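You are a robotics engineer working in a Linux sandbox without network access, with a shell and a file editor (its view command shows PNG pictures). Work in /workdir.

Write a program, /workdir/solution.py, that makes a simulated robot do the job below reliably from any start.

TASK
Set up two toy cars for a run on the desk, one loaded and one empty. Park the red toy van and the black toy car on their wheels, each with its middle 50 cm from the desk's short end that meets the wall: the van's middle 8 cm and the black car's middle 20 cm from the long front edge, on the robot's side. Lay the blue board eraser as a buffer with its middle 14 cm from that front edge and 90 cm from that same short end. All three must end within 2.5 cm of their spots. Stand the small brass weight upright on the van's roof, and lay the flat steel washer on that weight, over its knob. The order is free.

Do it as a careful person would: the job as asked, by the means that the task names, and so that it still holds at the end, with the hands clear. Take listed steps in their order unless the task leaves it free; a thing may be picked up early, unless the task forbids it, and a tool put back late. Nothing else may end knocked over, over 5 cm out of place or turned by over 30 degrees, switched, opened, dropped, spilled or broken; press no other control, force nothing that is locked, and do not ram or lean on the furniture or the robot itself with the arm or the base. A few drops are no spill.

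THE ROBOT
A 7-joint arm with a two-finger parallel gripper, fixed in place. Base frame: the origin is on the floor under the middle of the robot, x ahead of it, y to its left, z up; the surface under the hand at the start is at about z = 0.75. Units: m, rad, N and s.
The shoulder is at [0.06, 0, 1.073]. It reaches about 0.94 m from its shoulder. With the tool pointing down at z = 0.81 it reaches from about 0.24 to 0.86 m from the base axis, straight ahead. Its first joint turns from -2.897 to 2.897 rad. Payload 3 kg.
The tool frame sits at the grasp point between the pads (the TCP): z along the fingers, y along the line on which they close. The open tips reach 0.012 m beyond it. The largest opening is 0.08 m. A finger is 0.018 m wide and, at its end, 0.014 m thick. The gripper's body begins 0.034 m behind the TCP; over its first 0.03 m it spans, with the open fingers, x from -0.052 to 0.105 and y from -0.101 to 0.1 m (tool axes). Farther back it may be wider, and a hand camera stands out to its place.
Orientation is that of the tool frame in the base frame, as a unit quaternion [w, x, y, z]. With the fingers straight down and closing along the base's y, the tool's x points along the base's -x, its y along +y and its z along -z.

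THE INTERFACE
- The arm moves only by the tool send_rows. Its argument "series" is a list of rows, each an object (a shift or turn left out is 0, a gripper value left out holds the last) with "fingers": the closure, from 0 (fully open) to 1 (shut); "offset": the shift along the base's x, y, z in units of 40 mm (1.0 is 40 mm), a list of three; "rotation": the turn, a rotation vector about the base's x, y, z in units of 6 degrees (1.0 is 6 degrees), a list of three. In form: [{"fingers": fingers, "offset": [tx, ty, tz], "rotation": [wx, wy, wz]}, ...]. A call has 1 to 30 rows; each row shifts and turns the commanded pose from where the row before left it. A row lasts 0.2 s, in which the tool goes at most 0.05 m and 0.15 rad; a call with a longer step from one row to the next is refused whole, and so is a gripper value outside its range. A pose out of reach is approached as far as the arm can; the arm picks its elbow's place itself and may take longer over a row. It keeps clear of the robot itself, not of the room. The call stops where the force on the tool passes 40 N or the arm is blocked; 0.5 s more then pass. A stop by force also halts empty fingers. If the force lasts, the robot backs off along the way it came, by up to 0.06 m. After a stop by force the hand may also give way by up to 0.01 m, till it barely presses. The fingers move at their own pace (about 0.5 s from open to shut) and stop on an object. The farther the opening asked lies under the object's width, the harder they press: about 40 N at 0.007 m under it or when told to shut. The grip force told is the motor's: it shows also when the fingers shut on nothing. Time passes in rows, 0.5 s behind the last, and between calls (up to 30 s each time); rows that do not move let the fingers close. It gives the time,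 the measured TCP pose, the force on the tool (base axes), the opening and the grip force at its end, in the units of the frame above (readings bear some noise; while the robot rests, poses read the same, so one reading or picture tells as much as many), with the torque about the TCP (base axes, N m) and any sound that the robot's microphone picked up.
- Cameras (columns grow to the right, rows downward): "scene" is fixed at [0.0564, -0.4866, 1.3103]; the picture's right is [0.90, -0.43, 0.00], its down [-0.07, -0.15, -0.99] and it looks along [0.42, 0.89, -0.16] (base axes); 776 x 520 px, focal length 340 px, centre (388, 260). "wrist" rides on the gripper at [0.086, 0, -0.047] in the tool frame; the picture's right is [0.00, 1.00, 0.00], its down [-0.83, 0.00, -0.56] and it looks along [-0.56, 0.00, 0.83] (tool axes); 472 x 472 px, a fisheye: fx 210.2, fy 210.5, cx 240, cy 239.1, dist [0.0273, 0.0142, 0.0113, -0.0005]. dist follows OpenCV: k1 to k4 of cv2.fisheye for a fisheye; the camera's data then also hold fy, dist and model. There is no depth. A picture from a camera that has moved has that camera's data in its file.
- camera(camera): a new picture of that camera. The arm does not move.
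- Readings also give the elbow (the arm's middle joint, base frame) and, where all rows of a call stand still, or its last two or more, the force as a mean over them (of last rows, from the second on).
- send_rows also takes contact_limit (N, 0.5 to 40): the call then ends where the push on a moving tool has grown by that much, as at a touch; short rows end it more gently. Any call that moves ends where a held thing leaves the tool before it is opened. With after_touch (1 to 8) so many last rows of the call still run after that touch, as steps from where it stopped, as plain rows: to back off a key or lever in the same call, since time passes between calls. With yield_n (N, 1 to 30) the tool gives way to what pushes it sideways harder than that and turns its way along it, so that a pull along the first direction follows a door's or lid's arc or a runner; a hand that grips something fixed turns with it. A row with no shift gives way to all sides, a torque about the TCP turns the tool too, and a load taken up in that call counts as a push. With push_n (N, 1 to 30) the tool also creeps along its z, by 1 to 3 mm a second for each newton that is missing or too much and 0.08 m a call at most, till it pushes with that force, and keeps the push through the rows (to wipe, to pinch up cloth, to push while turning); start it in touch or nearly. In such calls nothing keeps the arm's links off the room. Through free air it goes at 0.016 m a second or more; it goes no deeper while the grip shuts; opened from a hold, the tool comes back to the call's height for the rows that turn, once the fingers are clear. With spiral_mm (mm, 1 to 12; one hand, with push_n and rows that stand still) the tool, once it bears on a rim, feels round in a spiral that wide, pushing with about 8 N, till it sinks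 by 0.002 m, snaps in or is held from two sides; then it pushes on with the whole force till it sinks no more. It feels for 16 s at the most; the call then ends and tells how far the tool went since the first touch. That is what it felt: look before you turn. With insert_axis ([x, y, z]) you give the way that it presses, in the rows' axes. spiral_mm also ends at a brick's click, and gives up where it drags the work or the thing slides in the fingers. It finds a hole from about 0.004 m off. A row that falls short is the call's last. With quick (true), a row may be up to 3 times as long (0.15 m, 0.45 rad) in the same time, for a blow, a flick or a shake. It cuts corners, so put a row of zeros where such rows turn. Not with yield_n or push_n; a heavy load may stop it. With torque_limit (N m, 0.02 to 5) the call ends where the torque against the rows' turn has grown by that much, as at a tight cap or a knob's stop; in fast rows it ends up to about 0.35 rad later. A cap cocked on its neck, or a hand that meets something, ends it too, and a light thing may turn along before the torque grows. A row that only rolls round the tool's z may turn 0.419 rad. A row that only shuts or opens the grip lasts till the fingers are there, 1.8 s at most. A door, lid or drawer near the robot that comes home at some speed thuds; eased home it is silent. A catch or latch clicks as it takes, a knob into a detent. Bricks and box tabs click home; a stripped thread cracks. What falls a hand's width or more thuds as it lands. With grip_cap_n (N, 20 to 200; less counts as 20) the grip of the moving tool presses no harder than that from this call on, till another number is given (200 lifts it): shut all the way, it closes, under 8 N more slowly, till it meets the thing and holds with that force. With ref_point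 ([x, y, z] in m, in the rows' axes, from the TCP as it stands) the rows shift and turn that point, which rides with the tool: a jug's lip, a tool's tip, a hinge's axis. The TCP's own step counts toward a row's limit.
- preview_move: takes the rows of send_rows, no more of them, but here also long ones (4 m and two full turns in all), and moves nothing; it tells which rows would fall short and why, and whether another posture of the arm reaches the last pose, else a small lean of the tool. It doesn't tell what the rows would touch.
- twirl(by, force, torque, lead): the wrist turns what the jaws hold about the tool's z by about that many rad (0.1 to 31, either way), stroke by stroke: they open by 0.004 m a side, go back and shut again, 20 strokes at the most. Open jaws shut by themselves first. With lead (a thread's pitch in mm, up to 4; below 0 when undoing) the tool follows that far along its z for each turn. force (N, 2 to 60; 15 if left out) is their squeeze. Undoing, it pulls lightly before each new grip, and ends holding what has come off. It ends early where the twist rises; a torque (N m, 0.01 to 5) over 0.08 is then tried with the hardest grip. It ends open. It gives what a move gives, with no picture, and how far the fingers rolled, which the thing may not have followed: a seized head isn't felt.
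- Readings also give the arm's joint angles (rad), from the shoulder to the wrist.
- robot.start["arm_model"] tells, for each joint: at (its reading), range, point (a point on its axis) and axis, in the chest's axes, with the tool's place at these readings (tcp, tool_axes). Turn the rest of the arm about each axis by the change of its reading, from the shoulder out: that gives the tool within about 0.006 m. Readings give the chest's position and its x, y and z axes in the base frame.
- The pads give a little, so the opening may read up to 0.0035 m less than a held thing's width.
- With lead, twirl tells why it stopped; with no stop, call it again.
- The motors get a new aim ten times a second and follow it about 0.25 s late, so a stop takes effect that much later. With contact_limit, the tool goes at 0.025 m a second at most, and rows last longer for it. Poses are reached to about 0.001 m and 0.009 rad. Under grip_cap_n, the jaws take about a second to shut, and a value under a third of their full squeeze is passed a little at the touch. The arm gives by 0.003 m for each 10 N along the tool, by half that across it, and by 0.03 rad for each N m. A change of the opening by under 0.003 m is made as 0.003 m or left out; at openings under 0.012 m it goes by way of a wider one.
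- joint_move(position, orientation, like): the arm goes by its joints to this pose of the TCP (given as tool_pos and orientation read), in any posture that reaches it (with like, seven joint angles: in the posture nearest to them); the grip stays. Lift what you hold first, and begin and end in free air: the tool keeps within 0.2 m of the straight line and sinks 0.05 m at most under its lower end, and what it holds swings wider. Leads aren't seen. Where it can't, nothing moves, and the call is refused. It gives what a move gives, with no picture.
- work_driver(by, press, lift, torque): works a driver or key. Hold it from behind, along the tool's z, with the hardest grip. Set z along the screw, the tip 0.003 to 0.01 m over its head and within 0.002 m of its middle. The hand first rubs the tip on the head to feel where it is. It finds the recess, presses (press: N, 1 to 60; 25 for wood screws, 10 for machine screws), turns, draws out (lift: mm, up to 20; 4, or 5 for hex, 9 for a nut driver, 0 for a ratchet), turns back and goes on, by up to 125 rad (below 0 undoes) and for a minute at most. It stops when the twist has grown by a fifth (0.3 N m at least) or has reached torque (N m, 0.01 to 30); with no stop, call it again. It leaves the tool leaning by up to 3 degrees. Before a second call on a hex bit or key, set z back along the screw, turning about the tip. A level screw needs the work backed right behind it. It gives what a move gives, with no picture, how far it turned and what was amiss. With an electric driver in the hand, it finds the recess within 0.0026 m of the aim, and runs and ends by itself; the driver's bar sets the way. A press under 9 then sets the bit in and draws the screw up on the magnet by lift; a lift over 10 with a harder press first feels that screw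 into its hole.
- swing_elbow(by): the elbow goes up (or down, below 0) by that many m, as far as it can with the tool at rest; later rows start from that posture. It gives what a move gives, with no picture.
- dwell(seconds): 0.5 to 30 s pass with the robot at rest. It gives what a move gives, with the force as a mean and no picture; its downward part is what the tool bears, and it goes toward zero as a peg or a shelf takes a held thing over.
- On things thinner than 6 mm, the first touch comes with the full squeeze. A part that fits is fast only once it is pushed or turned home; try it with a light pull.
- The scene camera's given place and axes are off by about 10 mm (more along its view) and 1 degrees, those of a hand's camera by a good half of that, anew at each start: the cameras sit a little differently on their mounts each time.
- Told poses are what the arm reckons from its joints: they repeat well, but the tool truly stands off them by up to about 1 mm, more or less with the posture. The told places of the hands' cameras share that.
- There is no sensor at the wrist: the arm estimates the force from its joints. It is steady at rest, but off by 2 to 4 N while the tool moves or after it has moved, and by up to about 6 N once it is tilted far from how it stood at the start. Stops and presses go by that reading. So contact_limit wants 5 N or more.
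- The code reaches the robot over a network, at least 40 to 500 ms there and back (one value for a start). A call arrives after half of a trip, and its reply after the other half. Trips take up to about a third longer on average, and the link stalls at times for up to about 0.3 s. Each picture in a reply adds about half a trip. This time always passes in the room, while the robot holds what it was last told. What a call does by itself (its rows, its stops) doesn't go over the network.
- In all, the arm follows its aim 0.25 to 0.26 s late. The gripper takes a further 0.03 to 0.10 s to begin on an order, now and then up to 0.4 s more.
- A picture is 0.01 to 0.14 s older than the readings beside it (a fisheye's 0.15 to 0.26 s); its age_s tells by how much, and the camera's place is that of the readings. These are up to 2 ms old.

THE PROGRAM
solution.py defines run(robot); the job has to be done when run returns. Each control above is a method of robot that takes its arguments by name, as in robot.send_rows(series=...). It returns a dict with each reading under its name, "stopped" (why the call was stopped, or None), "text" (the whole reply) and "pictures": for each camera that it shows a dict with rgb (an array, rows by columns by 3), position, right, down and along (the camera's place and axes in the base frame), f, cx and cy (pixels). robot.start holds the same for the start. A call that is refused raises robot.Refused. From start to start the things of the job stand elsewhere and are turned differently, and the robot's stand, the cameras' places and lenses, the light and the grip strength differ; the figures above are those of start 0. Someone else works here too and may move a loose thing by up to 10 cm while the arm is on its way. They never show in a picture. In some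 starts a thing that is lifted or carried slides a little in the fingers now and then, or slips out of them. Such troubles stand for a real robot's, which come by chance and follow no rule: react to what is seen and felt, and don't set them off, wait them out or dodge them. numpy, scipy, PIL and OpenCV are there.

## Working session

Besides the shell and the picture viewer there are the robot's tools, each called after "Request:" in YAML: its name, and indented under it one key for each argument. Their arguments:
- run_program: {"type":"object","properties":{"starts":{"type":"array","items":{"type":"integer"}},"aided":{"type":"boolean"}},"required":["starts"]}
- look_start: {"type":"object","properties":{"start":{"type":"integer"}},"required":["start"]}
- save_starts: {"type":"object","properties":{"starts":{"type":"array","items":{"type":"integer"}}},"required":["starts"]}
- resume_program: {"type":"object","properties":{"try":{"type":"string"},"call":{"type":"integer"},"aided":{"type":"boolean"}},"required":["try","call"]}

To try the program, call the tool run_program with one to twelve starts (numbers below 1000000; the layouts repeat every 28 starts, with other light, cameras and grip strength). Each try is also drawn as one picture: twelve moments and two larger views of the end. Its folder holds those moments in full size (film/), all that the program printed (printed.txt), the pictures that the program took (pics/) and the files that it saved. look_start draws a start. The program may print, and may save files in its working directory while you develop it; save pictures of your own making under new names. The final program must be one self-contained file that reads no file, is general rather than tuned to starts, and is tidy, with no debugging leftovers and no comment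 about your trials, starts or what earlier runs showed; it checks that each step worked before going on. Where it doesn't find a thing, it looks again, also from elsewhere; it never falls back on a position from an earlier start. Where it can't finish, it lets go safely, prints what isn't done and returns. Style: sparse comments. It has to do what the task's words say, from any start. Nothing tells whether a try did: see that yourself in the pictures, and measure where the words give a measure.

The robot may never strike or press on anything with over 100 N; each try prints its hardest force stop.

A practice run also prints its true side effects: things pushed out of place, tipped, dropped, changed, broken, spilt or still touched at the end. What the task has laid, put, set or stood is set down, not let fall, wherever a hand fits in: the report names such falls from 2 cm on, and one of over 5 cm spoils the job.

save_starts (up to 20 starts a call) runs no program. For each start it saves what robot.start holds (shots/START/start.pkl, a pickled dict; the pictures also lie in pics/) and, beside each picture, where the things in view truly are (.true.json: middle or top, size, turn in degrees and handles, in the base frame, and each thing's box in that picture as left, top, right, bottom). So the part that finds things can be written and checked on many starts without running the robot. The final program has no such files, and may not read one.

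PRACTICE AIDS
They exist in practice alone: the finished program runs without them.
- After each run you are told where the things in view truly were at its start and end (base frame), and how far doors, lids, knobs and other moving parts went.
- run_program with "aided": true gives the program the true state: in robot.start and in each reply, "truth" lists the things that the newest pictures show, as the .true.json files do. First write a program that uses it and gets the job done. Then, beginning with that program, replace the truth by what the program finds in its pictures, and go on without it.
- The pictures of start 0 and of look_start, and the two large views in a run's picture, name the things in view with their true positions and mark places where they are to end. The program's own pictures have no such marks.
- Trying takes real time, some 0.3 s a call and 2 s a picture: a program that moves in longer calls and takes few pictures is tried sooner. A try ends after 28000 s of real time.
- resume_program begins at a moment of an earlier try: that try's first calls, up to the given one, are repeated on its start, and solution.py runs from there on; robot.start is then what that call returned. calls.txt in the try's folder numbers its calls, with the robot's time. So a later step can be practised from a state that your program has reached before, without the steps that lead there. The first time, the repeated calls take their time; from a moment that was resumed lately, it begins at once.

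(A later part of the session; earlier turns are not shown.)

```bash
cd /workdir && wc -l src/*.py && cat src/g_job.py
```

```text
  204 src/a_view.py
   55 src/b_desk.py
   84 src/c_spot.py
  160 src/d_fit.py
  137 src/e_room.py
  109 src/f_arm.py
  515 src/g_job.py
 1264 total
GOAL = {VAN: (0.50, 0.08, 0), CAR: (0.50, 0.20, 0), ERASER: (0.90, 0.14, 90)}
ORDER = (VAN, ERASER, CAR, WEIGHT, WASHER)
BEARERS = {WEIGHT: {VAN}, WASHER: {VAN, WEIGHT}}
SURE = {VAN: 0.22, CAR: 0.33, ERASER: 0.3, WEIGHT: 0.28, WASHER: 0.25}
CLEAR_FIT = 0.33
TIP_HEIGHT = {VAN: 0.0035, CAR: 0.003, ERASER: 0.005, WEIGHT: 0.002, WASHER: 0.0}
ROOF = -0.011
SHOULDER = 0.0093
CRUISE = 0.975
TRIES = 10
# Where the camera stands for the survey: u, v and yaw from the front edge's direction.
SURVEY = ((0.33, 0.20, 110), (0.47, 0.03, 90), (0.55, 0.30, 240), (0.70, 0.03, 90), (0.72, 0.20, 15), (0.92, 0.22, 90),
          (0.95, 0.03, 90), (1.12, 0.03, 70), (1.20, 0.15, 180), (1.00, 0.36, 225), (0.82, 0.38, 255))


def camera_over(xy, z, yaw, tilt=0.0):
    """The tool pose that puts the camera at this place."""
    return np.r_[np.r_[xy, z] - attitude(yaw, tilt) @ LENS, yaw, tilt]


def tip_depth(tilt):
    return TIP * np.cos(np.radians(tilt)) + 0.009 * abs(np.sin(np.radians(tilt)))


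def usable_yaw(yaw, xy):
    return wrap(yaw, bearing(xy) + 45)


def grip_options(thing, square, on_rim):
    """Ways to set the hand on a thing, as cost, yaw, tilt, slide along the hand's heading and width gripped."""
    width = SIZE[thing.name][1]
    if thing.name not in ROUND:
        slides = np.array([0, -1, 1, -2, 2, -3, 3]) * (0.013 if thing.name == ERASER else 0.008)
        ways = [(tilt / 30 + 60 * abs(slide) + 2 * (abs(slide) > 0.2 * SIZE[thing.name][0]), thing.yaw + turn, tilt, slide, width)
                for turn in (0, 180) for tilt in (0.0, 20.0, 30.0, 40.0, 50.0) for slide in slides]
        if thing.name != ERASER:
            ways += [(5 + tilt / 30, thing.yaw + turn, tilt, 0.0, SIZE[thing.name][0]) for turn in (90, 270) for tilt in (0.0, 30.0)]
    elif thing.name == WEIGHT and thing.lean > 45:
        away = bearing(-thing.axes[:, 2])
        ways = [(0, away, -15.0, -0.001, width), (1.5, away, -8.0, -0.002, width)]
        ways += [(5, away + turn, 0.0, slide, width) for turn in (0, 90, 180, 270) for slide in (0, -0.005, 0.005)]
    else:
        yaws = bearing(thing.axes[:, 2]) + np.array([0, 180, -20, 160, 20, 200]) if thing.lean > 15 else square + np.arange(-180, 180, 15)
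        stances = [(0.0, slide) for slide in (0, -0.003, 0.003, -0.006, 0.006)] + [(-8.0, 0.003), (-16.0, 0.003)]
        ways = [(on_rim * 3 * abs(np.sin(np.radians(yaw - square))) + 400 * abs(slide) - tilt / 16, yaw, tilt, slide, width)
                for yaw in yaws for tilt, slide in stances]
    return [(cost + abs(wrap(yaw - square)) / 150, yaw, *rest) for cost, yaw, *rest in ways]


class Job:
    def __init__(self, robot):
        self.arm = Arm(robot)
        self.things = {}
        self.done = set()
        self.handled = None
        self.slides = [0.0]
        self.desk = self.room = None

    # Looking

    def overlook(self, xy, yaw):
        """A picture from cruising height, as nearly over `xy` as the arm reaches."""
        pose = camera_over(xy, CRUISE - LENS[2], usable_yaw(yaw, xy))
        pose[3] = np.clip(pose[3], bearing(pose) - 112, bearing(pose) + 202)
        while strain(pose[:3], *pose[3:]) > 0:
            pose[:2] += 0.01 * heading(bearing(pose)) * np.sign(0.55 - np.linalg.norm(pose[:2]))
        self.arm.move(np.r_[self.arm.place[:2], max(CRUISE, self.arm.place[2]), self.arm.pose[3:]], step=0.025)
        self.arm.move(pose)
        self.arm.raise_elbow()
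        return self.arm.look()

    def find_desk(self):
        views = [self.arm.look(self.arm.robot.start["pictures"]["wrist"])]
        for turn in (0, 60, -60, 120):
            if turn:
                views.append(self.overlook(0.45 * heading(bearing(self.arm.place)), turn))
            yaw, distance, strength = find_front_edge(views)
            if strength > 0.4:
                break
        else:
            raise Mishap("the desk's front edge was not found")
        views = []
        for along in (-0.15, -0.32, -0.45, -0.56):
            views.append(self.overlook(along * heading(yaw) + (distance + 0.08) * heading(yaw + 90), yaw + 180))
            end, strength = find_end(views, yaw, distance)
            if strength > 0.45 and along - end < 0.36:
                self.desk = Desk(end * heading(yaw) + distance * heading(yaw + 90), yaw)
                return views
        raise Mishap("the desk's end at the wall was not found")

    def survey(self):
        return [self.overlook(self.desk.point(u, v), self.desk.yaw + yaw) for u, v, yaw in SURVEY]

    def learn_desk(self):
        views = self.find_desk() + self.survey()
        points = grid(self.desk.point(0.7, 0.2), 0.65, 0.22, 0.001, self.desk.yaw)
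        calibrate(views, points, 0.001, self.desk.coords(points)[..., 1] > 0.045)
        for view in views:
            view.clear = view.find_clear()
        yaw, distance, _ = find_front_edge(views, (self.desk.yaw, self.desk.corner @ self.desk.axes[1]))
        end = find_end(views, yaw, distance)[0]
        # The rounded edges turn dark a little inside the outline.
        self.desk = Desk((end - 0.009) * heading(yaw) + (distance - 0.0015) * heading(yaw + 90), yaw)
        self.room = Room(self.desk, views)
        for name in ORDER:
            if self.note(self.search(name, views)):
                self.room.erase(self.things[name])

    def others(self, *names):
        return [thing for name, thing in self.things.items() if name not in names]

    def riders(self, name):
        return [thing.name for thing in self.others(name) if name == VAN and thing.aloft and is_over(self.things.get(VAN), thing.xy)]

    def beside(self, name):
        return self.others(name, *self.riders(name))

    def note(self, thing):
        """Remember a thing's pose, if there is one; what rides on it has gone along."""
        if thing:
            old = self.things.get(thing.name)
            if old and np.abs(thing.points() - old.points()).max() > 0.005:
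                for name in self.riders(thing.name):
                    self.things[name] = Thing(name, thing.place + thing.axes @ ((self.things[name].place - old.place) @ old.axes))
                    self.done.discard(name)
            self.things[thing.name] = thing
        return thing

    def search(self, name, views, near=None, reach=0.17):
        """The thing as the pictures show it, roughly, or None."""
        centre, size = (self.desk.point(0.75, 0.26), (0.75, 0.3)) if near is None else (near, (reach + 0.05,) * 2)
        points = grid(centre, *size, 0.002, self.desk.yaw)
        allowed = (self.desk.coords(points) > 0.005).all(-1)
        if near is not None:
            allowed &= np.linalg.norm(points - near, axis=-1) < reach
        leads = [spot(name, views, points, allowed)]
        van = self.things.get(VAN)
        if name in ROUND and van and (near is None or is_over(van, near, reach)):
            roof = grid(van.xy, 0.06, 0.06, 0.001, self.desk.yaw)
            leads += [spot(name, views, roof, np.linalg.norm(roof - van.xy, axis=-1) < 0.035, TOP + SIZE[VAN][2] + up)
                      for up in {0, SHOULDER * (name == WASHER)}]
        lead = best_of(leads)
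        return lead if lead.score > SURE[name] else None

    def find(self, name):
        """Look near the thing's last place from two sides, then all over the desk."""
        self.done.discard(name)
        last = self.things.get(name)
        if last and self.note(self.search(name, [self.overlook(last.xy, self.desk.yaw + turn) for turn in (200, 70)], last.xy)):
            return
        if not self.note(self.search(name, self.survey())):
            self.things.pop(name, None)
            raise Mishap(f"the {name} was not found")

    def glance(self, name):
        """On the way to a thing, see that nothing along its route has been shifted."""
        u = (self.desk.coords(self.things[name].xy)[0] + GOAL.get(name, GOAL[VAN])[0]) / 2
        xy = self.desk.point(u, 0.14)
        view = self.overlook(xy, self.desk.yaw + 90)
        for thing in self.others(name, WASHER):
            shown = np.linalg.norm(thing.xy - xy) < 0.33 and view.shows(thing) > 0.999
            if shown and not thing.aloft:
                seen = self.search(thing.name, [view], thing.xy, 0.05)
                if not seen or not seen.is_near(thing):
                    self.find(thing.name)

    def travel(self, pose):
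        """Take the empty hand to a pose: up as far as needed, across and down."""
        arm = self.arm
        way = np.linspace(arm.pose, pose, 25)
        way[:, 2] = z = max(arm.place[2], pose[2])
        points = np.array([p[:3] + hand_points(arm.opening) @ attitude(*p[3:]).T for p in way])
        z += max(0, self.room.lift(self.room.heights(self.others(), 0.012), points).max() + 0.01)
        far = np.linalg.norm(pose[:2] - arm.place[:2]) > 0.2
        z = CRUISE if far else min(z, CRUISE)
        if z > arm.place[2] + 0.002:
            arm.rise(z - arm.place[2], 0.02)
        arm.move(np.r_[pose[:2], z, pose[3:]], step=0.035 if far else 0.02)
        if z > 0.9:
            arm.raise_elbow()
        if z > pose[2] + 0.002:
            arm.move(pose, step=0.02)

    def is_free(self, pose, heights):
        points = pose[:3] + hand_points(0.08) @ attitude(*pose[3:]).T
        return strain(pose[:3], *pose[3:]) == 0 and self.room.lift(heights, points) < 0

    def look_down(self, thing, yaw, tilt=0.0, aside=0.0):
        """A close picture from over the thing, with the hand turned as nearly to `yaw` as there is room for."""
        heights = self.room.heights(self.others(), 0.012)
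        z = thing.place[2] + (0.1 if thing.name in ROUND else 0.14)
        options = [(abs(turn) + abs(lean - tilt) + 2000 * up + 2000 * back, yaw + turn, lean, up, back)
                   for turn in range(-180, 180, 15) for lean in {0.0, tilt, 30.0, 45.0}
                   for up in (0, 0.03, 0.06, 0.12) for back in (0, 0.03, 0.06)]
        for _, angle, lean, up, back in sorted(options):
            pose = camera_over(thing.xy - (back + aside) * heading(angle), z + up, usable_yaw(angle, thing.xy), lean)
            if self.is_free(pose, heights):
                self.travel(pose)
                return self.arm.look()
        raise Mishap(f"there is no way to look at the {thing.name}")

    def sight(self, guess, view):
        van, views = self.things.get(VAN), [view]
        if guess.name in ROUND and is_over(van, guess.xy, 0.014):
            van = fit(van, views, (0, 1, 3))
            if van.score < CLEAR_FIT * view.shows(van):
                self.done.discard(VAN)
                raise Mishap(f"the {VAN} has moved")
            self.things[VAN] = van
            if guess.name == WASHER:
                views += [self.look_down(guess, van.yaw + turn, aside=0.07) for turn in (10, 180)]
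        thing = measure(guess, views, van)
        if thing.name == WASHER and thing.aloft and thing.lean < 14 and shows_brass(views, thing, 0.004):
            self.things[WEIGHT] = standing(WEIGHT, thing.xy, 0, TOP + SIZE[VAN][2])
        return thing

    def examine(self, name):
        """The thing's pose from a close look; it is searched for where it has gone."""
        for _ in range(5):
            if name not in self.things:
                self.find(name)
            guess = self.things[name]
            grasps = self.grasps(guess)
            view = self.look_down(guess, *(grasps[0][0][3:] if grasps else [self.desk.yaw + 90]))
            lead = self.search(name, [view], guess.xy, 0.06) or guess
            if not lead.is_near(guess):
                self.note(lead)
                continue
            thing = self.sight(lead, view)
            if thing.score > CLEAR_FIT:
                return self.note(thing)
            self.find(name)
        raise Mishap(f"the {name} could not be made out")

    # Handling

    def grasps(self, thing, ignore=None):
        """Ways to take the thing, the best first, each as (pose, opening, width gripped)."""
        name = thing.name
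        if name == WASHER:
            tips = max(TOP, thing.place[2] - 0.003)
        else:
            tips = TIP_HEIGHT[name] + (thing.points()[:, 2].min() if thing.aloft else TOP)
        under = {WEIGHT: VAN, WASHER: WEIGHT}.get(name) if thing.aloft else None
        others = self.others(name, ignore, under)
        maps = [(price, self.room.heights(others, margin)) for price, margin in ((0, 0.012), (0.7, 0.008), (2, 0.004), (6, 0.0))]
        found = []
        for cost, yaw, tilt, slide, width in grip_options(thing, self.desk.yaw + 90, self.is_on_rim(thing)):
            yaw = usable_yaw(yaw, thing.xy)
            place = np.r_[thing.xy + (slide + 0.009 * np.sin(np.radians(tilt))) * heading(yaw), tips + tip_depth(tilt)]
            cost += 500 * strain(place, yaw, tilt)
            for tight, gap in ((0, 0.008), (0.6, 0.004)):
                opening = min(0.08, width + 2 * gap)
                points = place + hand_points(opening) @ attitude(yaw, tilt).T
                price = next((price for price, heights in maps if self.room.lift(heights, points) < 0.002), None)
                if price is not None and cost < 12:
                    found.append((cost + tight + price, np.r_[place, yaw, tilt], opening, width))
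        return [option[1:] for option in sorted(found, key=lambda option: option[0])]

    def is_on_rim(self, thing):
        return self.desk.coords(thing.xy)[1] < RIM + 0.006

    def is_still(self, thing, view):
        seen = fit(thing, [view], (0, 1))
        return seen.score > 0.15 and seen.distance(thing) < (0.012 if thing.name == WEIGHT else 0.007)

    def best_grasp(self, thing):
        grasps = self.grasps(thing)
        if not grasps:
            raise Mishap(f"there is no room to take the {thing.name}")
        return grasps[0]

    def pick(self, thing):
        arm, name = self.arm, thing.name
        pose, opening, width = self.best_grasp(thing)
        height = thing.points()[:, 2].max() - (pose[2] - tip_depth(pose[4]))
        self.travel(pose + [0, 0, height + 0.016, 0, 0])
        if name != WASHER and not thing.aloft and not self.is_still(thing, arm.look()):
            raise Mishap(f"the {name} has moved")
        self.handled = name
        self.done.discard(name)
        arm.grip(opening)
        arm.settle(pose + [0, 0, height + 0.006, 0, 0])
        # A washer on the desk is so flat that the tips have to feel for the top.
        feel = pose[2] - tip_depth(pose[4]) < TOP + 0.001
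        touched = arm.lower(pose - [0, 0, 0.004, 0, 0], 0.0005) if feel else arm.lower(pose, 0.004, 7)
        if touched and arm.place[2] > pose[2] + 0.002:
            raise Mishap("the fingers landed on something")
        if feel:
            arm.rise(0.0004)
        arm.grip(0)
        if not 0.65 * width < arm.opening < width + 0.002:
            raise Mishap(f"the fingers did not get the {name}")
        arm.load = arm.opening
        return Hold(thing, arm.pose, arm.opening)

    def route(self, hold, start, end):
        return self.room.route(self.beside(hold.name), hold.body(), start, end, hold.name in (VAN, CAR))

    def carry(self, hold, end):
        arm = self.arm
        poses = self.route(hold, arm.pose, end)
        try:
            arm.move(poses[0], step=0.006)
            arm.move(*poses[1:], step=0.01)
        finally:
            self.note(hold.below(arm.pose))

    def set_down(self, hold, pose):
        """Lower what is held till it is felt to rest, and let go."""
        arm = self.arm
        arm.settle(np.r_[pose[:2], arm.place[2], pose[3:]], 0.001)
        arm.lower(np.r_[pose[:2], hold.pose(pose[:2], TOP - 0.003, *pose[3:])[2:]])
        self.release(hold, SIZE[hold.name][2] + 0.015)

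    def release(self, hold, rise):
        """Ease the grip, then open clear of the thing's full width: a soft one springs back."""
        arm = self.arm
        arm.grip(arm.opening + 0.006)
        arm.grip(hold.width + 0.012)
        arm.rise(rise, 0.008)
        arm.grip(0.08)

    def let_go(self):
        """Set down whatever the fingers still hold, and take the hand up out of the way."""
        arm = self.arm
        arm.load = None
        if arm.shut and arm.opening > 0.003:
            arm.lower(np.r_[arm.place[:2], TOP + tip_depth(arm.tilt), arm.pose[3:]], 0.0015)
            arm.grip(1.4 * arm.opening + 0.01)
        arm.follow([np.r_[arm.place[:2], max(arm.place[2], TOP + 0.075), arm.pose[3:]]], 0.01)
        arm.grip(0.08)

    # The steps of the job

    def at_goal(self, name):
        u, v, yaw = GOAL[name]
        return standing(name, self.desk.point(u, v), self.desk.yaw + yaw)

    def is_placed(self, thing, within=0.012):
        if thing.name in GOAL:
            return thing.distance(self.at_goal(thing.name)) < within
        van, weight = self.things.get(VAN), self.things.get(WEIGHT)
        if not van or not weight or thing.lean > 14:
            return False
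        off = np.abs((thing.xy - van.xy) @ van.axes[:2, :2] - [ROOF, 0])
        if thing.name == WEIGHT:
            return all(off < [0.008, 0.0035])
        level = TOP + SIZE[VAN][2] + SHOULDER + 0.002
        return all(off < [0.012, 0.007]) and thing.distance(weight) < 0.004 and abs(thing.place[2] - level) < 0.003

    def check(self, name, within=0.012):
        """Look closely at a thing and note whether it is where it belongs."""
        self.done.discard(name)
        thing = self.examine(name)
        if self.is_placed(thing, within):
            self.done |= {name, WEIGHT} if name == WASHER else {name}
        return thing

    def destination(self, hold, start):
        """The tool pose that rests what was taken at `start` where it belongs."""
        name, tilt = hold.name, start[4]
        if name in GOAL:
            goal = self.at_goal(name)
            turns = wrap(goal.yaw - hold.below(start).yaw) + 180 * np.arange(-2, 3)
            backward = (name == VAN) * 100 * np.array([0, 1, 0, 1, 0])
            costs = np.abs(turns) + backward + [1e5 * strain(goal.place, start[3] + turn, tilt) for turn in turns]
            return hold.pose(goal.xy, TOP, start[3] + turns[costs.argmin()], tilt)
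        van, roof = self.things[VAN], TOP + SIZE[VAN][2]
        yaw = wrap(van.yaw + 90, self.desk.yaw + 90, 180)
        if name == WEIGHT:
            return hold.pose(van.xy + ROOF * heading(van.yaw), roof, yaw, tilt)
        # The roof falls toward the rear, and the knob leans with it.
        return hold.pose(self.things[WEIGHT].xy - 0.0004 * heading(van.yaw), roof + SIZE[WEIGHT][2] + 0.003, yaw, tilt)

    def crowding(self, thing):
        """Another thing that leaves the fingers no room to take this one."""
        if self.grasps(thing):
            return None
        return next((other for other in self.beside(thing.name) if self.grasps(thing, other.name)), None)

    def in_the_way(self, thing):
        """Another thing on this one's goal or in the lane to it, and that lane as a row of things."""
        room, name = self.room, thing.name
        start, _, width = self.best_grasp(thing)
        hold = Hold(thing, start, width)
        poses = self.route(hold, start, self.destination(hold, start))
        lane = [hold.below(pose) for pose in poses[::2]]
        for other in self.beside(name):
            if other.name not in self.done:
                on_goal = name in GOAL and (room.footprint(self.at_goal(name), 0.024) & room.footprint(other)).any()
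                if on_goal or other.name != WASHER and self.is_flown_over(other, hold, start, poses):
                    return other, lane
        return None, lane

    def is_flown_over(self, other, hold, start, poses):
        area = self.room.footprint(other)
        high = [pose for pose in poses if pose[2] > start[2] + CARRY + 0.004]
        return any(area[self.room.cells(pose[:3] + hold.points @ attitude(*pose[3:]).T)].any() for pose in high)

    def spare_pose(self, hold, lane):
        """The tool pose for the nearest bare place off the lane; a lying weight is turned upright in it."""
        room, arm, name = self.room, self.arm, hold.name
        lying = name == WEIGHT and hold.axes[0, 2] > 0.8
        tilt = 52.0 if lying else arm.tilt
        if name in GOAL:
            step = 90 if name == ERASER else 180
            yaws = arm.yaw + wrap(self.desk.yaw - hold.below(arm.pose).yaw) + np.arange(-360, 361, step)
        else:
            yaws = self.desk.yaw + np.array([0, 90, 135, 180] if lying else [90])
        taken = self.beside(name) + [self.at_goal(key) for key in GOAL] + list(lane)
        tight, roomy = (room.heights(taken, margin) for margin in (0.016, 0.032))
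        places = grid(self.desk.point(0.7, 0.15), 0.5, 0.11, 0.01, self.desk.yaw).reshape(-1, 2)
        options = []
        for yaw in yaws:
            pose = hold.pose(np.zeros(2), TOP, yaw, tilt)
            tcp = pose[:3] + lifted(places, 0.0)
            points = tcp[:, None] + hold.body(0.008) @ attitude(yaw, tilt).T
            inside = self.desk.coords(points[:, :len(hold.points)])[..., 1].min(1)
            price = np.linalg.norm(places - arm.place[:2], axis=1) + abs(yaw - arm.yaw) / 2000 + 0.06 * (room.lift(roomy, points) > 0)
            price += 3 * np.maximum(0.07 - inside, 0) * (name != ERASER)
            price[(room.lift(tight, points) > 0) | (inside < RIM + 0.006) | (strain(tcp, yaw, tilt) > 0)] = np.inf
            options.append((price.min(), np.r_[tcp[price.argmin()], yaw, tilt]))
        price, pose = min(options, key=lambda option: option[0])
        if price == np.inf:
            raise Mishap(f"there is no free place for the {name}")
        return pose

    def put_aside(self, hold, lane=()):
        pose = self.spare_pose(hold, lane)
        self.carry(hold, pose)
        if abs(pose[4] - self.arm.tilt) > 5:
            self.arm.move(pose + [0, 0, CARRY, 0, 0])
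        self.set_down(hold, pose)

    def crown_weight(self, hold, pose):
        """Lower the washer over the knob, unless it has slid in the fingers or the weight has gone."""
        arm = self.arm
        self.done.discard(WEIGHT)
        self.carry(hold, pose)
        view = arm.look()
        # A slide that reads the same after a fresh grip is the camera's error.
        self.slides.append(hold.slide(view))
        slid = np.abs(np.subtract(self.slides[:-1], self.slides[-1])).min() > 0.0014
        if slid or not shows_brass([view], self.things[WEIGHT], -0.001):
            return self.put_aside(hold)
        arm.lower(pose, 0.002)
        arm.settle(pose, 0.0004)
        arm.lower(pose - [0, 0, 0.009, 0, 0], 0.0007)
        self.things[WASHER] = standing(WASHER, self.things[WEIGHT].xy, 0, TOP + SIZE[VAN][2] + SHOULDER)
        self.release(hold, 0.018)

    def advance(self, name):
        """One try at bringing a thing to where it belongs."""
        if name in self.things and not self.things[name].aloft:
            self.glance(name)
        thing = self.check(name)
        if name in self.done:
            return
        if blocker := self.crowding(thing):
            return self.put_aside(self.pick(self.examine(blocker.name)))
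        if thing.lean > 14 or name == WASHER and (thing.place[2] > TOP + 0.003 or self.is_on_rim(thing)):
            return self.put_aside(self.pick(thing))
        if not BEARERS.get(name, set()) <= self.done:
            return
        blocker, lane = self.in_the_way(thing)
        if blocker:
            return self.put_aside(self.pick(self.examine(blocker.name)), lane)
        hold = self.pick(thing)
        pose = self.destination(hold, self.arm.pose)
        if name == WASHER:
            return self.crown_weight(hold, pose)
        self.carry(hold, pose)
        self.set_down(hold, pose)

    def next_step(self, tries):
        """A washer up on the van hides the weight, so it goes first; else each thing waits for what bears it."""
        if WASHER in self.riders(VAN) and WASHER not in self.done and tries[WASHER] < TRIES:
            return WASHER
        return next((name for name in ORDER if name not in self.done and tries[name] < TRIES
                     and BEARERS.get(name, set()) <= self.done), None)

    def attempt(self, step, name, *args):
        try:
            step(name, *args)
        except (Mishap, self.arm.robot.Refused) as trouble:
            print(f"{name}: {trouble}")
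            self.let_go()

    def work(self):
        tries = dict.fromkeys(ORDER, 0)
        while self.next_step(tries):
            while name := self.next_step(tries):
                tries[name] += 1
                self.attempt(self.advance, name)
                if self.handled:
                    self.attempt(self.check, self.handled)
                    self.handled = None
            for name in (ERASER, CAR, VAN, WASHER):
                if name in self.done:
                    self.done.discard(WEIGHT if name == WASHER else name)
                    self.attempt(self.check, name, 0.018)


def run(robot):
    job = Job(robot)
    try:
        job.learn_desk()
        job.work()
    except Exception as trouble:
        print(f"Stopped: {trouble}")
    job.let_go()
    job.arm.follow([np.r_[job.arm.place[:2], CRUISE, job.arm.pose[3:]]], 0.025)
    left = [name for name in ORDER if name not in job.done]
    print("Not done: " + ", ".join(left) if left else "Done.")
```

```bash
cd /workdir && cat src/f_arm.py src/e_room.py && cat mk.sh ed.py show.sh
```

```text
class Mishap(Exception):
    """A step went wrong; things have to be looked at anew."""


class Arm:
    """Every move starts from the measured pose. A pose is x, y, z, yaw and tilt."""

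    def __init__(self, robot):
        self.robot = robot
        self.mount = np.zeros(6)
        self.shifts = []
        self.load = None
        self.shut = False
        self.note(robot.start)

    def note(self, reading):
        self.reading = reading
        self.place = np.array(reading["tool_pos"])
        self.axes = from_quaternion(reading["orientation"])
        self.opening = reading["gripper_width"]
        self.yaw = wrap(bearing(self.axes[:, 1]) - 90, bearing(self.place) - np.degrees(reading["joint angles"][6]))
        self.tilt = float(np.degrees(np.arcsin(self.axes[2, 0])))
        self.pose = np.r_[self.place, self.yaw, self.tilt]

    def send(self, rows, **limits):
        self.note(self.robot.send_rows(series=rows, **limits))
        stopped = self.reading["stopped"]
        if self.load and (self.opening < 0.8 * self.load or "left the tool" in (stopped or "")):
            self.load = None
            raise Mishap("it slipped from the fingers")
        return not stopped

    def follow(self, poses, step=0.035, **limits):
        """Go through the poses; False where the arm was stopped."""
        path = [self.pose]
        for pose in poses:
            leg = pose - path[-1]
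            count = max(1, int(np.ceil(max(np.linalg.norm(leg[:3]) / step, np.linalg.norm(leg[3:]) / 6.5))))
            path.extend(np.linspace(path[-1], pose, count + 1)[1:])
        path = np.array(path + [path[-1]])
        axes = Rotation.from_matrix([self.axes] + [attitude(*pose[3:]) for pose in path[1:]])
        turns = (axes[1:] * axes[:-1].inv()).as_rotvec(degrees=True)
        turns /= np.maximum(1, np.linalg.norm(turns, axis=1, keepdims=True) / 8.4)
        rows = [{"offset": (shift / 0.04).tolist(), "rotation": (turn / 6).tolist()}
                for shift, turn in zip(np.diff(path[:, :3], axis=0), turns)]
        return all(self.send(rows[k:k + 30], **limits) for k in range(0, len(rows), 30))

    def move(self, *poses, step=0.035, **limits):
        if not self.follow(poses, step, **limits):
            raise Mishap("the arm was stopped")

    def settle(self, pose, within=0.0006):
        for _ in range(5):
            off = np.abs(self.pose - pose)
            if np.hypot(*off[:2]) < within and off[2] < 0.002 and off[3] < 1.5:
                break
            self.move(pose, step=0.005)
        if np.linalg.norm(self.place - pose[:3]) > 0.004:
            raise Mishap("the arm does not get there")

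    def rise(self, by, step=0.01):
        self.move(self.pose + [0, 0, by, 0, 0], step=step)

    def lower(self, pose, step=0.001, force=5):
        """Go down with care; True where something was touched."""
        return not self.follow([pose], step, contact_limit=force)

    def grip(self, opening):
        self.load, self.shut = None, opening == 0
        self.send([{"fingers": float(np.clip(1 - opening / 0.08, 0, 1))}, {}, {}], grip_cap_n=20)

    def raise_elbow(self):
        if abs(self.reading["joint angles"][2]) > 0.3:
            self.note(self.robot.swing_elbow(by=0.3))

    def look(self, picture=None):
        picture = picture or self.robot.camera(camera="wrist")["pictures"]["wrist"]
        self.shifts.append(self.place + self.axes @ LENS - picture["position"])
        return View(picture, self.reading, self.mount, np.median(self.shifts[:12], 0))


class Hold:
    """A thing in the fingers, given in tool axes; the pads centre it between them."""

    def __init__(self, thing, pose, opening):
        tool = attitude(*pose[3:])
        self.name, self.opening = thing.name, opening
        self.middle = (thing.place - pose[:3]) @ tool * [1, 0, 1]
        self.axes = tool.T @ thing.axes
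        self.points = self.middle + (thing.points() - thing.place) @ tool
        self.width = np.ptp(self.points[:, 1])

    def body(self, gap=0.0):
        return np.vstack([self.points, hand_points(self.opening + 2 * gap)])

    def pose(self, xy, floor, yaw, tilt):
        """The tool pose that rests the thing on this floor with its middle over `xy`."""
        tool = attitude(yaw, tilt)
        return np.r_[xy - (tool @ self.middle)[:2], floor - (self.points @ tool[2]).min(), yaw, tilt]

    def below(self, pose):
        """The thing as it would stand on the desk under a hand at this pose."""
        tool = attitude(*pose[3:])
        return standing(self.name, pose[:2] + (tool @ self.middle)[:2], bearing(tool @ self.axes[:, 0]))

    def slide(self, view):
        """How far a washer has slid along the pads; only its top face shows, as its sides mirror the desk."""
        face = view.tcp + view.tool @ self.middle + [0, 0, SIZE[self.name][2] / 2]
        return (fit(Thing(self.name, face), [view], (0, 1)).place - face) @ view.tool[:, 0]
CELL = 0.004
CLUTTER = 0.025
HEADROOM = 0.006
CARRY = 0.012
RIM = 0.032


def span(a, b, step):
    return np.linspace(a, b, int(np.ceil(abs(b - a) / step)) + 1)


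def hand_points(opening):
    """Points on the underside of the hand, in tool axes."""
    parts = [corners([-0.032, 0, 0.032], span(-0.102, 0.102, 0.016), [-0.034]),
             corners([-0.032, 0.032], span(-0.102, 0.102, 0.03), [-0.07, -0.1]),
             corners(span(0.05, 0.105, 0.015), [-0.016, 0, 0.016], [-0.034]),
             corners([-0.052], span(-0.05, 0.05, 0.02), [-0.055, -0.1]),
             disc(0.05, -0.13)[::2], disc(0.085, -0.17)[::2]]
    for side in (-1, 1):
        parts.append(corners([-0.009, 0, 0.009], side * (opening / 2 + np.array([0, 0.007, 0.014])), [TIP]))
        parts.append(corners([-0.011, 0, 0.011], [side * (opening / 2 + 0.026)], [-0.015]))
    return np.vstack(parts)


def strain(place, yaw, tilt):
    """By how many metres a tool pose asks too much of the arm's length or of its last joint; 0 in reach."""
    along = attitude(yaw, tilt)[:, 2]
    wrist = place - 0.207 * along
    radial = np.arctan2(wrist[..., 1], wrist[..., 0])
    arm = wrist - lifted(0.06 * np.stack([np.cos(radial), np.sin(radial)], -1), 1.073)
    length = np.hypot(arm @ along, np.linalg.norm(np.cross(arm, along), axis=-1) - 0.088)
    twist = np.abs(yaw - np.degrees(radial) - 45) - 160
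    return np.maximum(length - 0.708, 0) + np.maximum(0.3 - length, 0) + 0.002 * np.maximum(twist, 0)


class Room:
    """Heights over the desk: its clutter as surveyed, and the job's things as last seen."""

    def __init__(self, desk, views):
        self.desk = desk
        self.points = grid(desk.point(0.76, 0.28), 0.76, 0.44, CELL, desk.yaw)
        self.origin = desk.coords(self.points[0, 0])
        self.u, self.v = np.moveaxis(desk.coords(self.points), -1, 0)
        wood = [ramp(np.abs(v.red), 0.2, 0.1) * ramp(np.abs(v.yellow), 0.3, 0.15) * v.plain for v in views]
        clutter = ~(fuse(views, wood, self.points, TOP + 0.003, 2.0) > 0.25) & (self.v > RIM + 0.004) & (self.u > 0.04)
        may_rise = ndimage.binary_dilation(clutter, iterations=3) | (self.v > 0.5)
        self.fixed = np.maximum(np.where(clutter, CLUTTER, -1), self.carve(views, may_rise)).astype(np.float32)

    def carve(self, views, may_rise):
        """Tall things are dark: keep the places in the air that look dark from every side."""
        darks = [cv2.morphologyEx((v.light < -0.45).astype(np.float32), cv2.MORPH_CLOSE, np.ones((9, 9))) for v in views]
        levels = np.arange(0.05, 0.2, 0.01)
        solid = []
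        for level in levels:
            seen = dark = 0
            for view, image in zip(views, darks):
                value, clear = np.moveaxis(view.sample(np.dstack([image, view.clear]), lifted(self.points, TOP + level)), -1, 0)
                seen, dark = seen + (clear > 0.99), dark + (clear > 0.99) * value
            solid.append((seen >= 3) & (dark > 0.85 * seen) & may_rise & (self.v > 0.1))
        solid = ndimage.binary_opening(np.array(solid), np.ones((3, 3, 3)))
        return np.where(solid, levels[:, None, None] + 0.01, -1).max(0)

    def erase(self, thing):
        """Take one of the job's things out of the fixed clutter."""
        self.fixed[self.footprint(thing, 0.005)] = -1
        clutter = self.fixed > 0
        self.fixed[self.footprint(thing, 0.014) & ~ndimage.binary_opening(clutter, np.ones((3, 3)))] = -1

    def cells(self, xy):
        at = np.rint((self.desk.coords(xy) - self.origin) / CELL).astype(int)
        return np.clip(at[..., 1], 0, self.u.shape[0] - 1), np.clip(at[..., 0], 0, self.u.shape[1] - 1)

    def footprint(self, thing, margin=0.0):
        mask = np.zeros(self.u.shape, np.uint8)
        rows, cols = self.cells(thing.points())
        cv2.fillConvexPoly(mask, cv2.convexHull(np.stack([cols, rows], 1).astype(np.int32)), 1)
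        return cv2.distanceTransform(1 - mask, cv2.DIST_L2, 5) * CELL <= margin

    def heights(self, things, margin):
        heights = self.fixed.copy()
        for thing in things:
            area = self.footprint(thing)
            heights[area] = np.maximum(heights[area], thing.points()[:, 2].max() - TOP)
        reach = np.linalg.norm(grid([0, 0], margin, margin, CELL), axis=-1) <= margin + CELL / 4
        return cv2.dilate(heights, reach.astype(np.uint8))

    def lift(self, heights, points):
        """How far these points would have to rise to clear everything."""
        return (heights[self.cells(points)] + HEADROOM - (points[..., 2] - TOP)).max(-1)

    def route(self, things, body, start, end, rolls):
        """Tool poses that take the hand and its load low over the desk, from just above `start` to above `end`."""
        place, (yaw, tilt) = start[:3], start[3:]
        step = 2 * CELL
        here, there = self.desk.coords(place), self.desk.coords(end)
        low = np.floor((np.minimum(np.minimum(here, there) - 0.15, [9, 0.04]) - here) / step)
        high = np.ceil((np.maximum(here, there) + 0.15 - here) / step)
        lattice = here + step * np.stack(np.meshgrid(np.arange(low[0], high[0] + 1), np.arange(low[1], high[1] + 1)), -1)
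        xy, v = self.desk.corner + lattice @ self.desk.axes, lattice[..., 1]
        turns = round((end[3] - yaw) / 15)
        yaws = yaw + 15.0 * np.arange(min(turns, 0) - 6, max(turns, 0) + 7)
        maps = [np.pad(self.heights(things, margin), 100, mode="edge") for margin in (0.004, 0.016)]
        row, col = np.rint((lattice[0, 0] - self.origin)[::-1] / CELL).astype(int) + 100
        lifts = np.full((2, len(yaws), *v.shape), CARRY)
        costs = np.zeros(lifts.shape[1:])
        for k, angle in enumerate(yaws):
            points = body @ attitude(angle, tilt).T
            shifts = np.rint(points[:, :2] @ self.desk.axes.T / CELL).astype(int) + [col, row]
            for (c, r), z in zip(shifts, points[:, 2] + place[2] - TOP):
                for lift, heights in zip(lifts[:, k], maps):
                    np.maximum(lift, heights[r:r + 2 * len(v):2, c:c + 2 * v.shape[1]:2] + HEADROOM - z, out=lift)
            askew = abs(np.sin(np.radians(angle - self.desk.yaw))) * rolls
            costs[k] = 1 + askew + (6 + 6 * askew) * ramp(v, 0.085, 0.03) + 3000 * strain(lifted(xy, place[2]), angle, tilt)
        first = (6 - min(turns, 0), -int(low[1]), -int(low[0]))
        lifts[0][first] = CARRY
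        extra = (lifts - CARRY) / 0.02
        costs += 4 * extra[0] + extra[0] ** 2 + 1.5 * extra[1]
        last = (first[0] + turns, *np.rint((there - lattice[0, 0])[::-1] / step).astype(int))
        k, r, c = cheapest_way(costs, first, last)
        way = np.column_stack([xy[r, c], ndimage.maximum_filter1d(lifts[0][k, r, c], 5), yaws[k]])
        way = np.vstack([way[:1], ndimage.uniform_filter1d(way, 3, axis=0), [*end[:2], way[-1, 2], end[3]]])
        way[0, 2] = way[1, 2]
        return np.column_stack([way + [0, 0, place[2], 0], np.full(len(way), tilt)])


def cheapest_way(costs, first, last):
    """Indices of the cheapest chain of neighbouring cells through layers of cost."""
    index = np.arange(costs.size).reshape(costs.shape)
    links = [(index[:-1], index[1:], 1.5), (index[:, :-1], index[:, 1:], 1.0), (index[:, :, :-1], index[:, :, 1:], 1.0),
             (index[:, :-1, :-1], index[:, 1:, 1:], 1.42), (index[:, :-1, 1:], index[:, 1:, :-1], 1.42)]
    a, b, length = (np.concatenate([np.broadcast_to(link[i], link[0].shape).ravel() for link in links]) for i in range(3))
    graph = csr_matrix((length * (costs.flat[a] + costs.flat[b]), (a, b)), (costs.size,) * 2)
    previous = dijkstra(graph, directed=False, indices=index[last], return_predecessors=True)[1]
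    chain = [index[first]]
    while chain[-1] != index[last]:
        chain.append(previous[chain[-1]])
    return np.unravel_index(chain, costs.shape)
#!/bin/bash
# mk.sh [dev]
python - "$@" <<'P'
import glob,sys
s='\n\n'.join(open(f).read() for f in sorted(glob.glob('/workdir/src/*.py')))
for a in sys.argv[1:]: s+=open('/workdir/'+('devhook.py' if a=='dev' else a)).read()
open('/workdir/solution.py','w').write(s); compile(s,'solution.py','exec'); print(len(s.splitlines()),'lines')
P
def sub(f,a,b):
    f='/workdir/'+f
    s=open(f).read(); assert s.count(a)==1,(f,a,s.count(a)); open(f,'w').write(s.replace(a,b))
#!/bin/bash
grep -v "route\|release\|touch#\|carry.*None\|search.*err \[ *-\?[0-3]\.\|search eraser\|put_aside\|slide -\?0\.\|sight.*err \[ *-\?[01]\.[0-9]* *-\?[01]\.[0-9]* *-\?[012]\.[0-9 ]*\] y-\?[0-2] tl[0-9]\]\|pick.*N$" "$@" | sed 's/ |  w0.0[78][0-9]* *$//' | cut -c1-175
```

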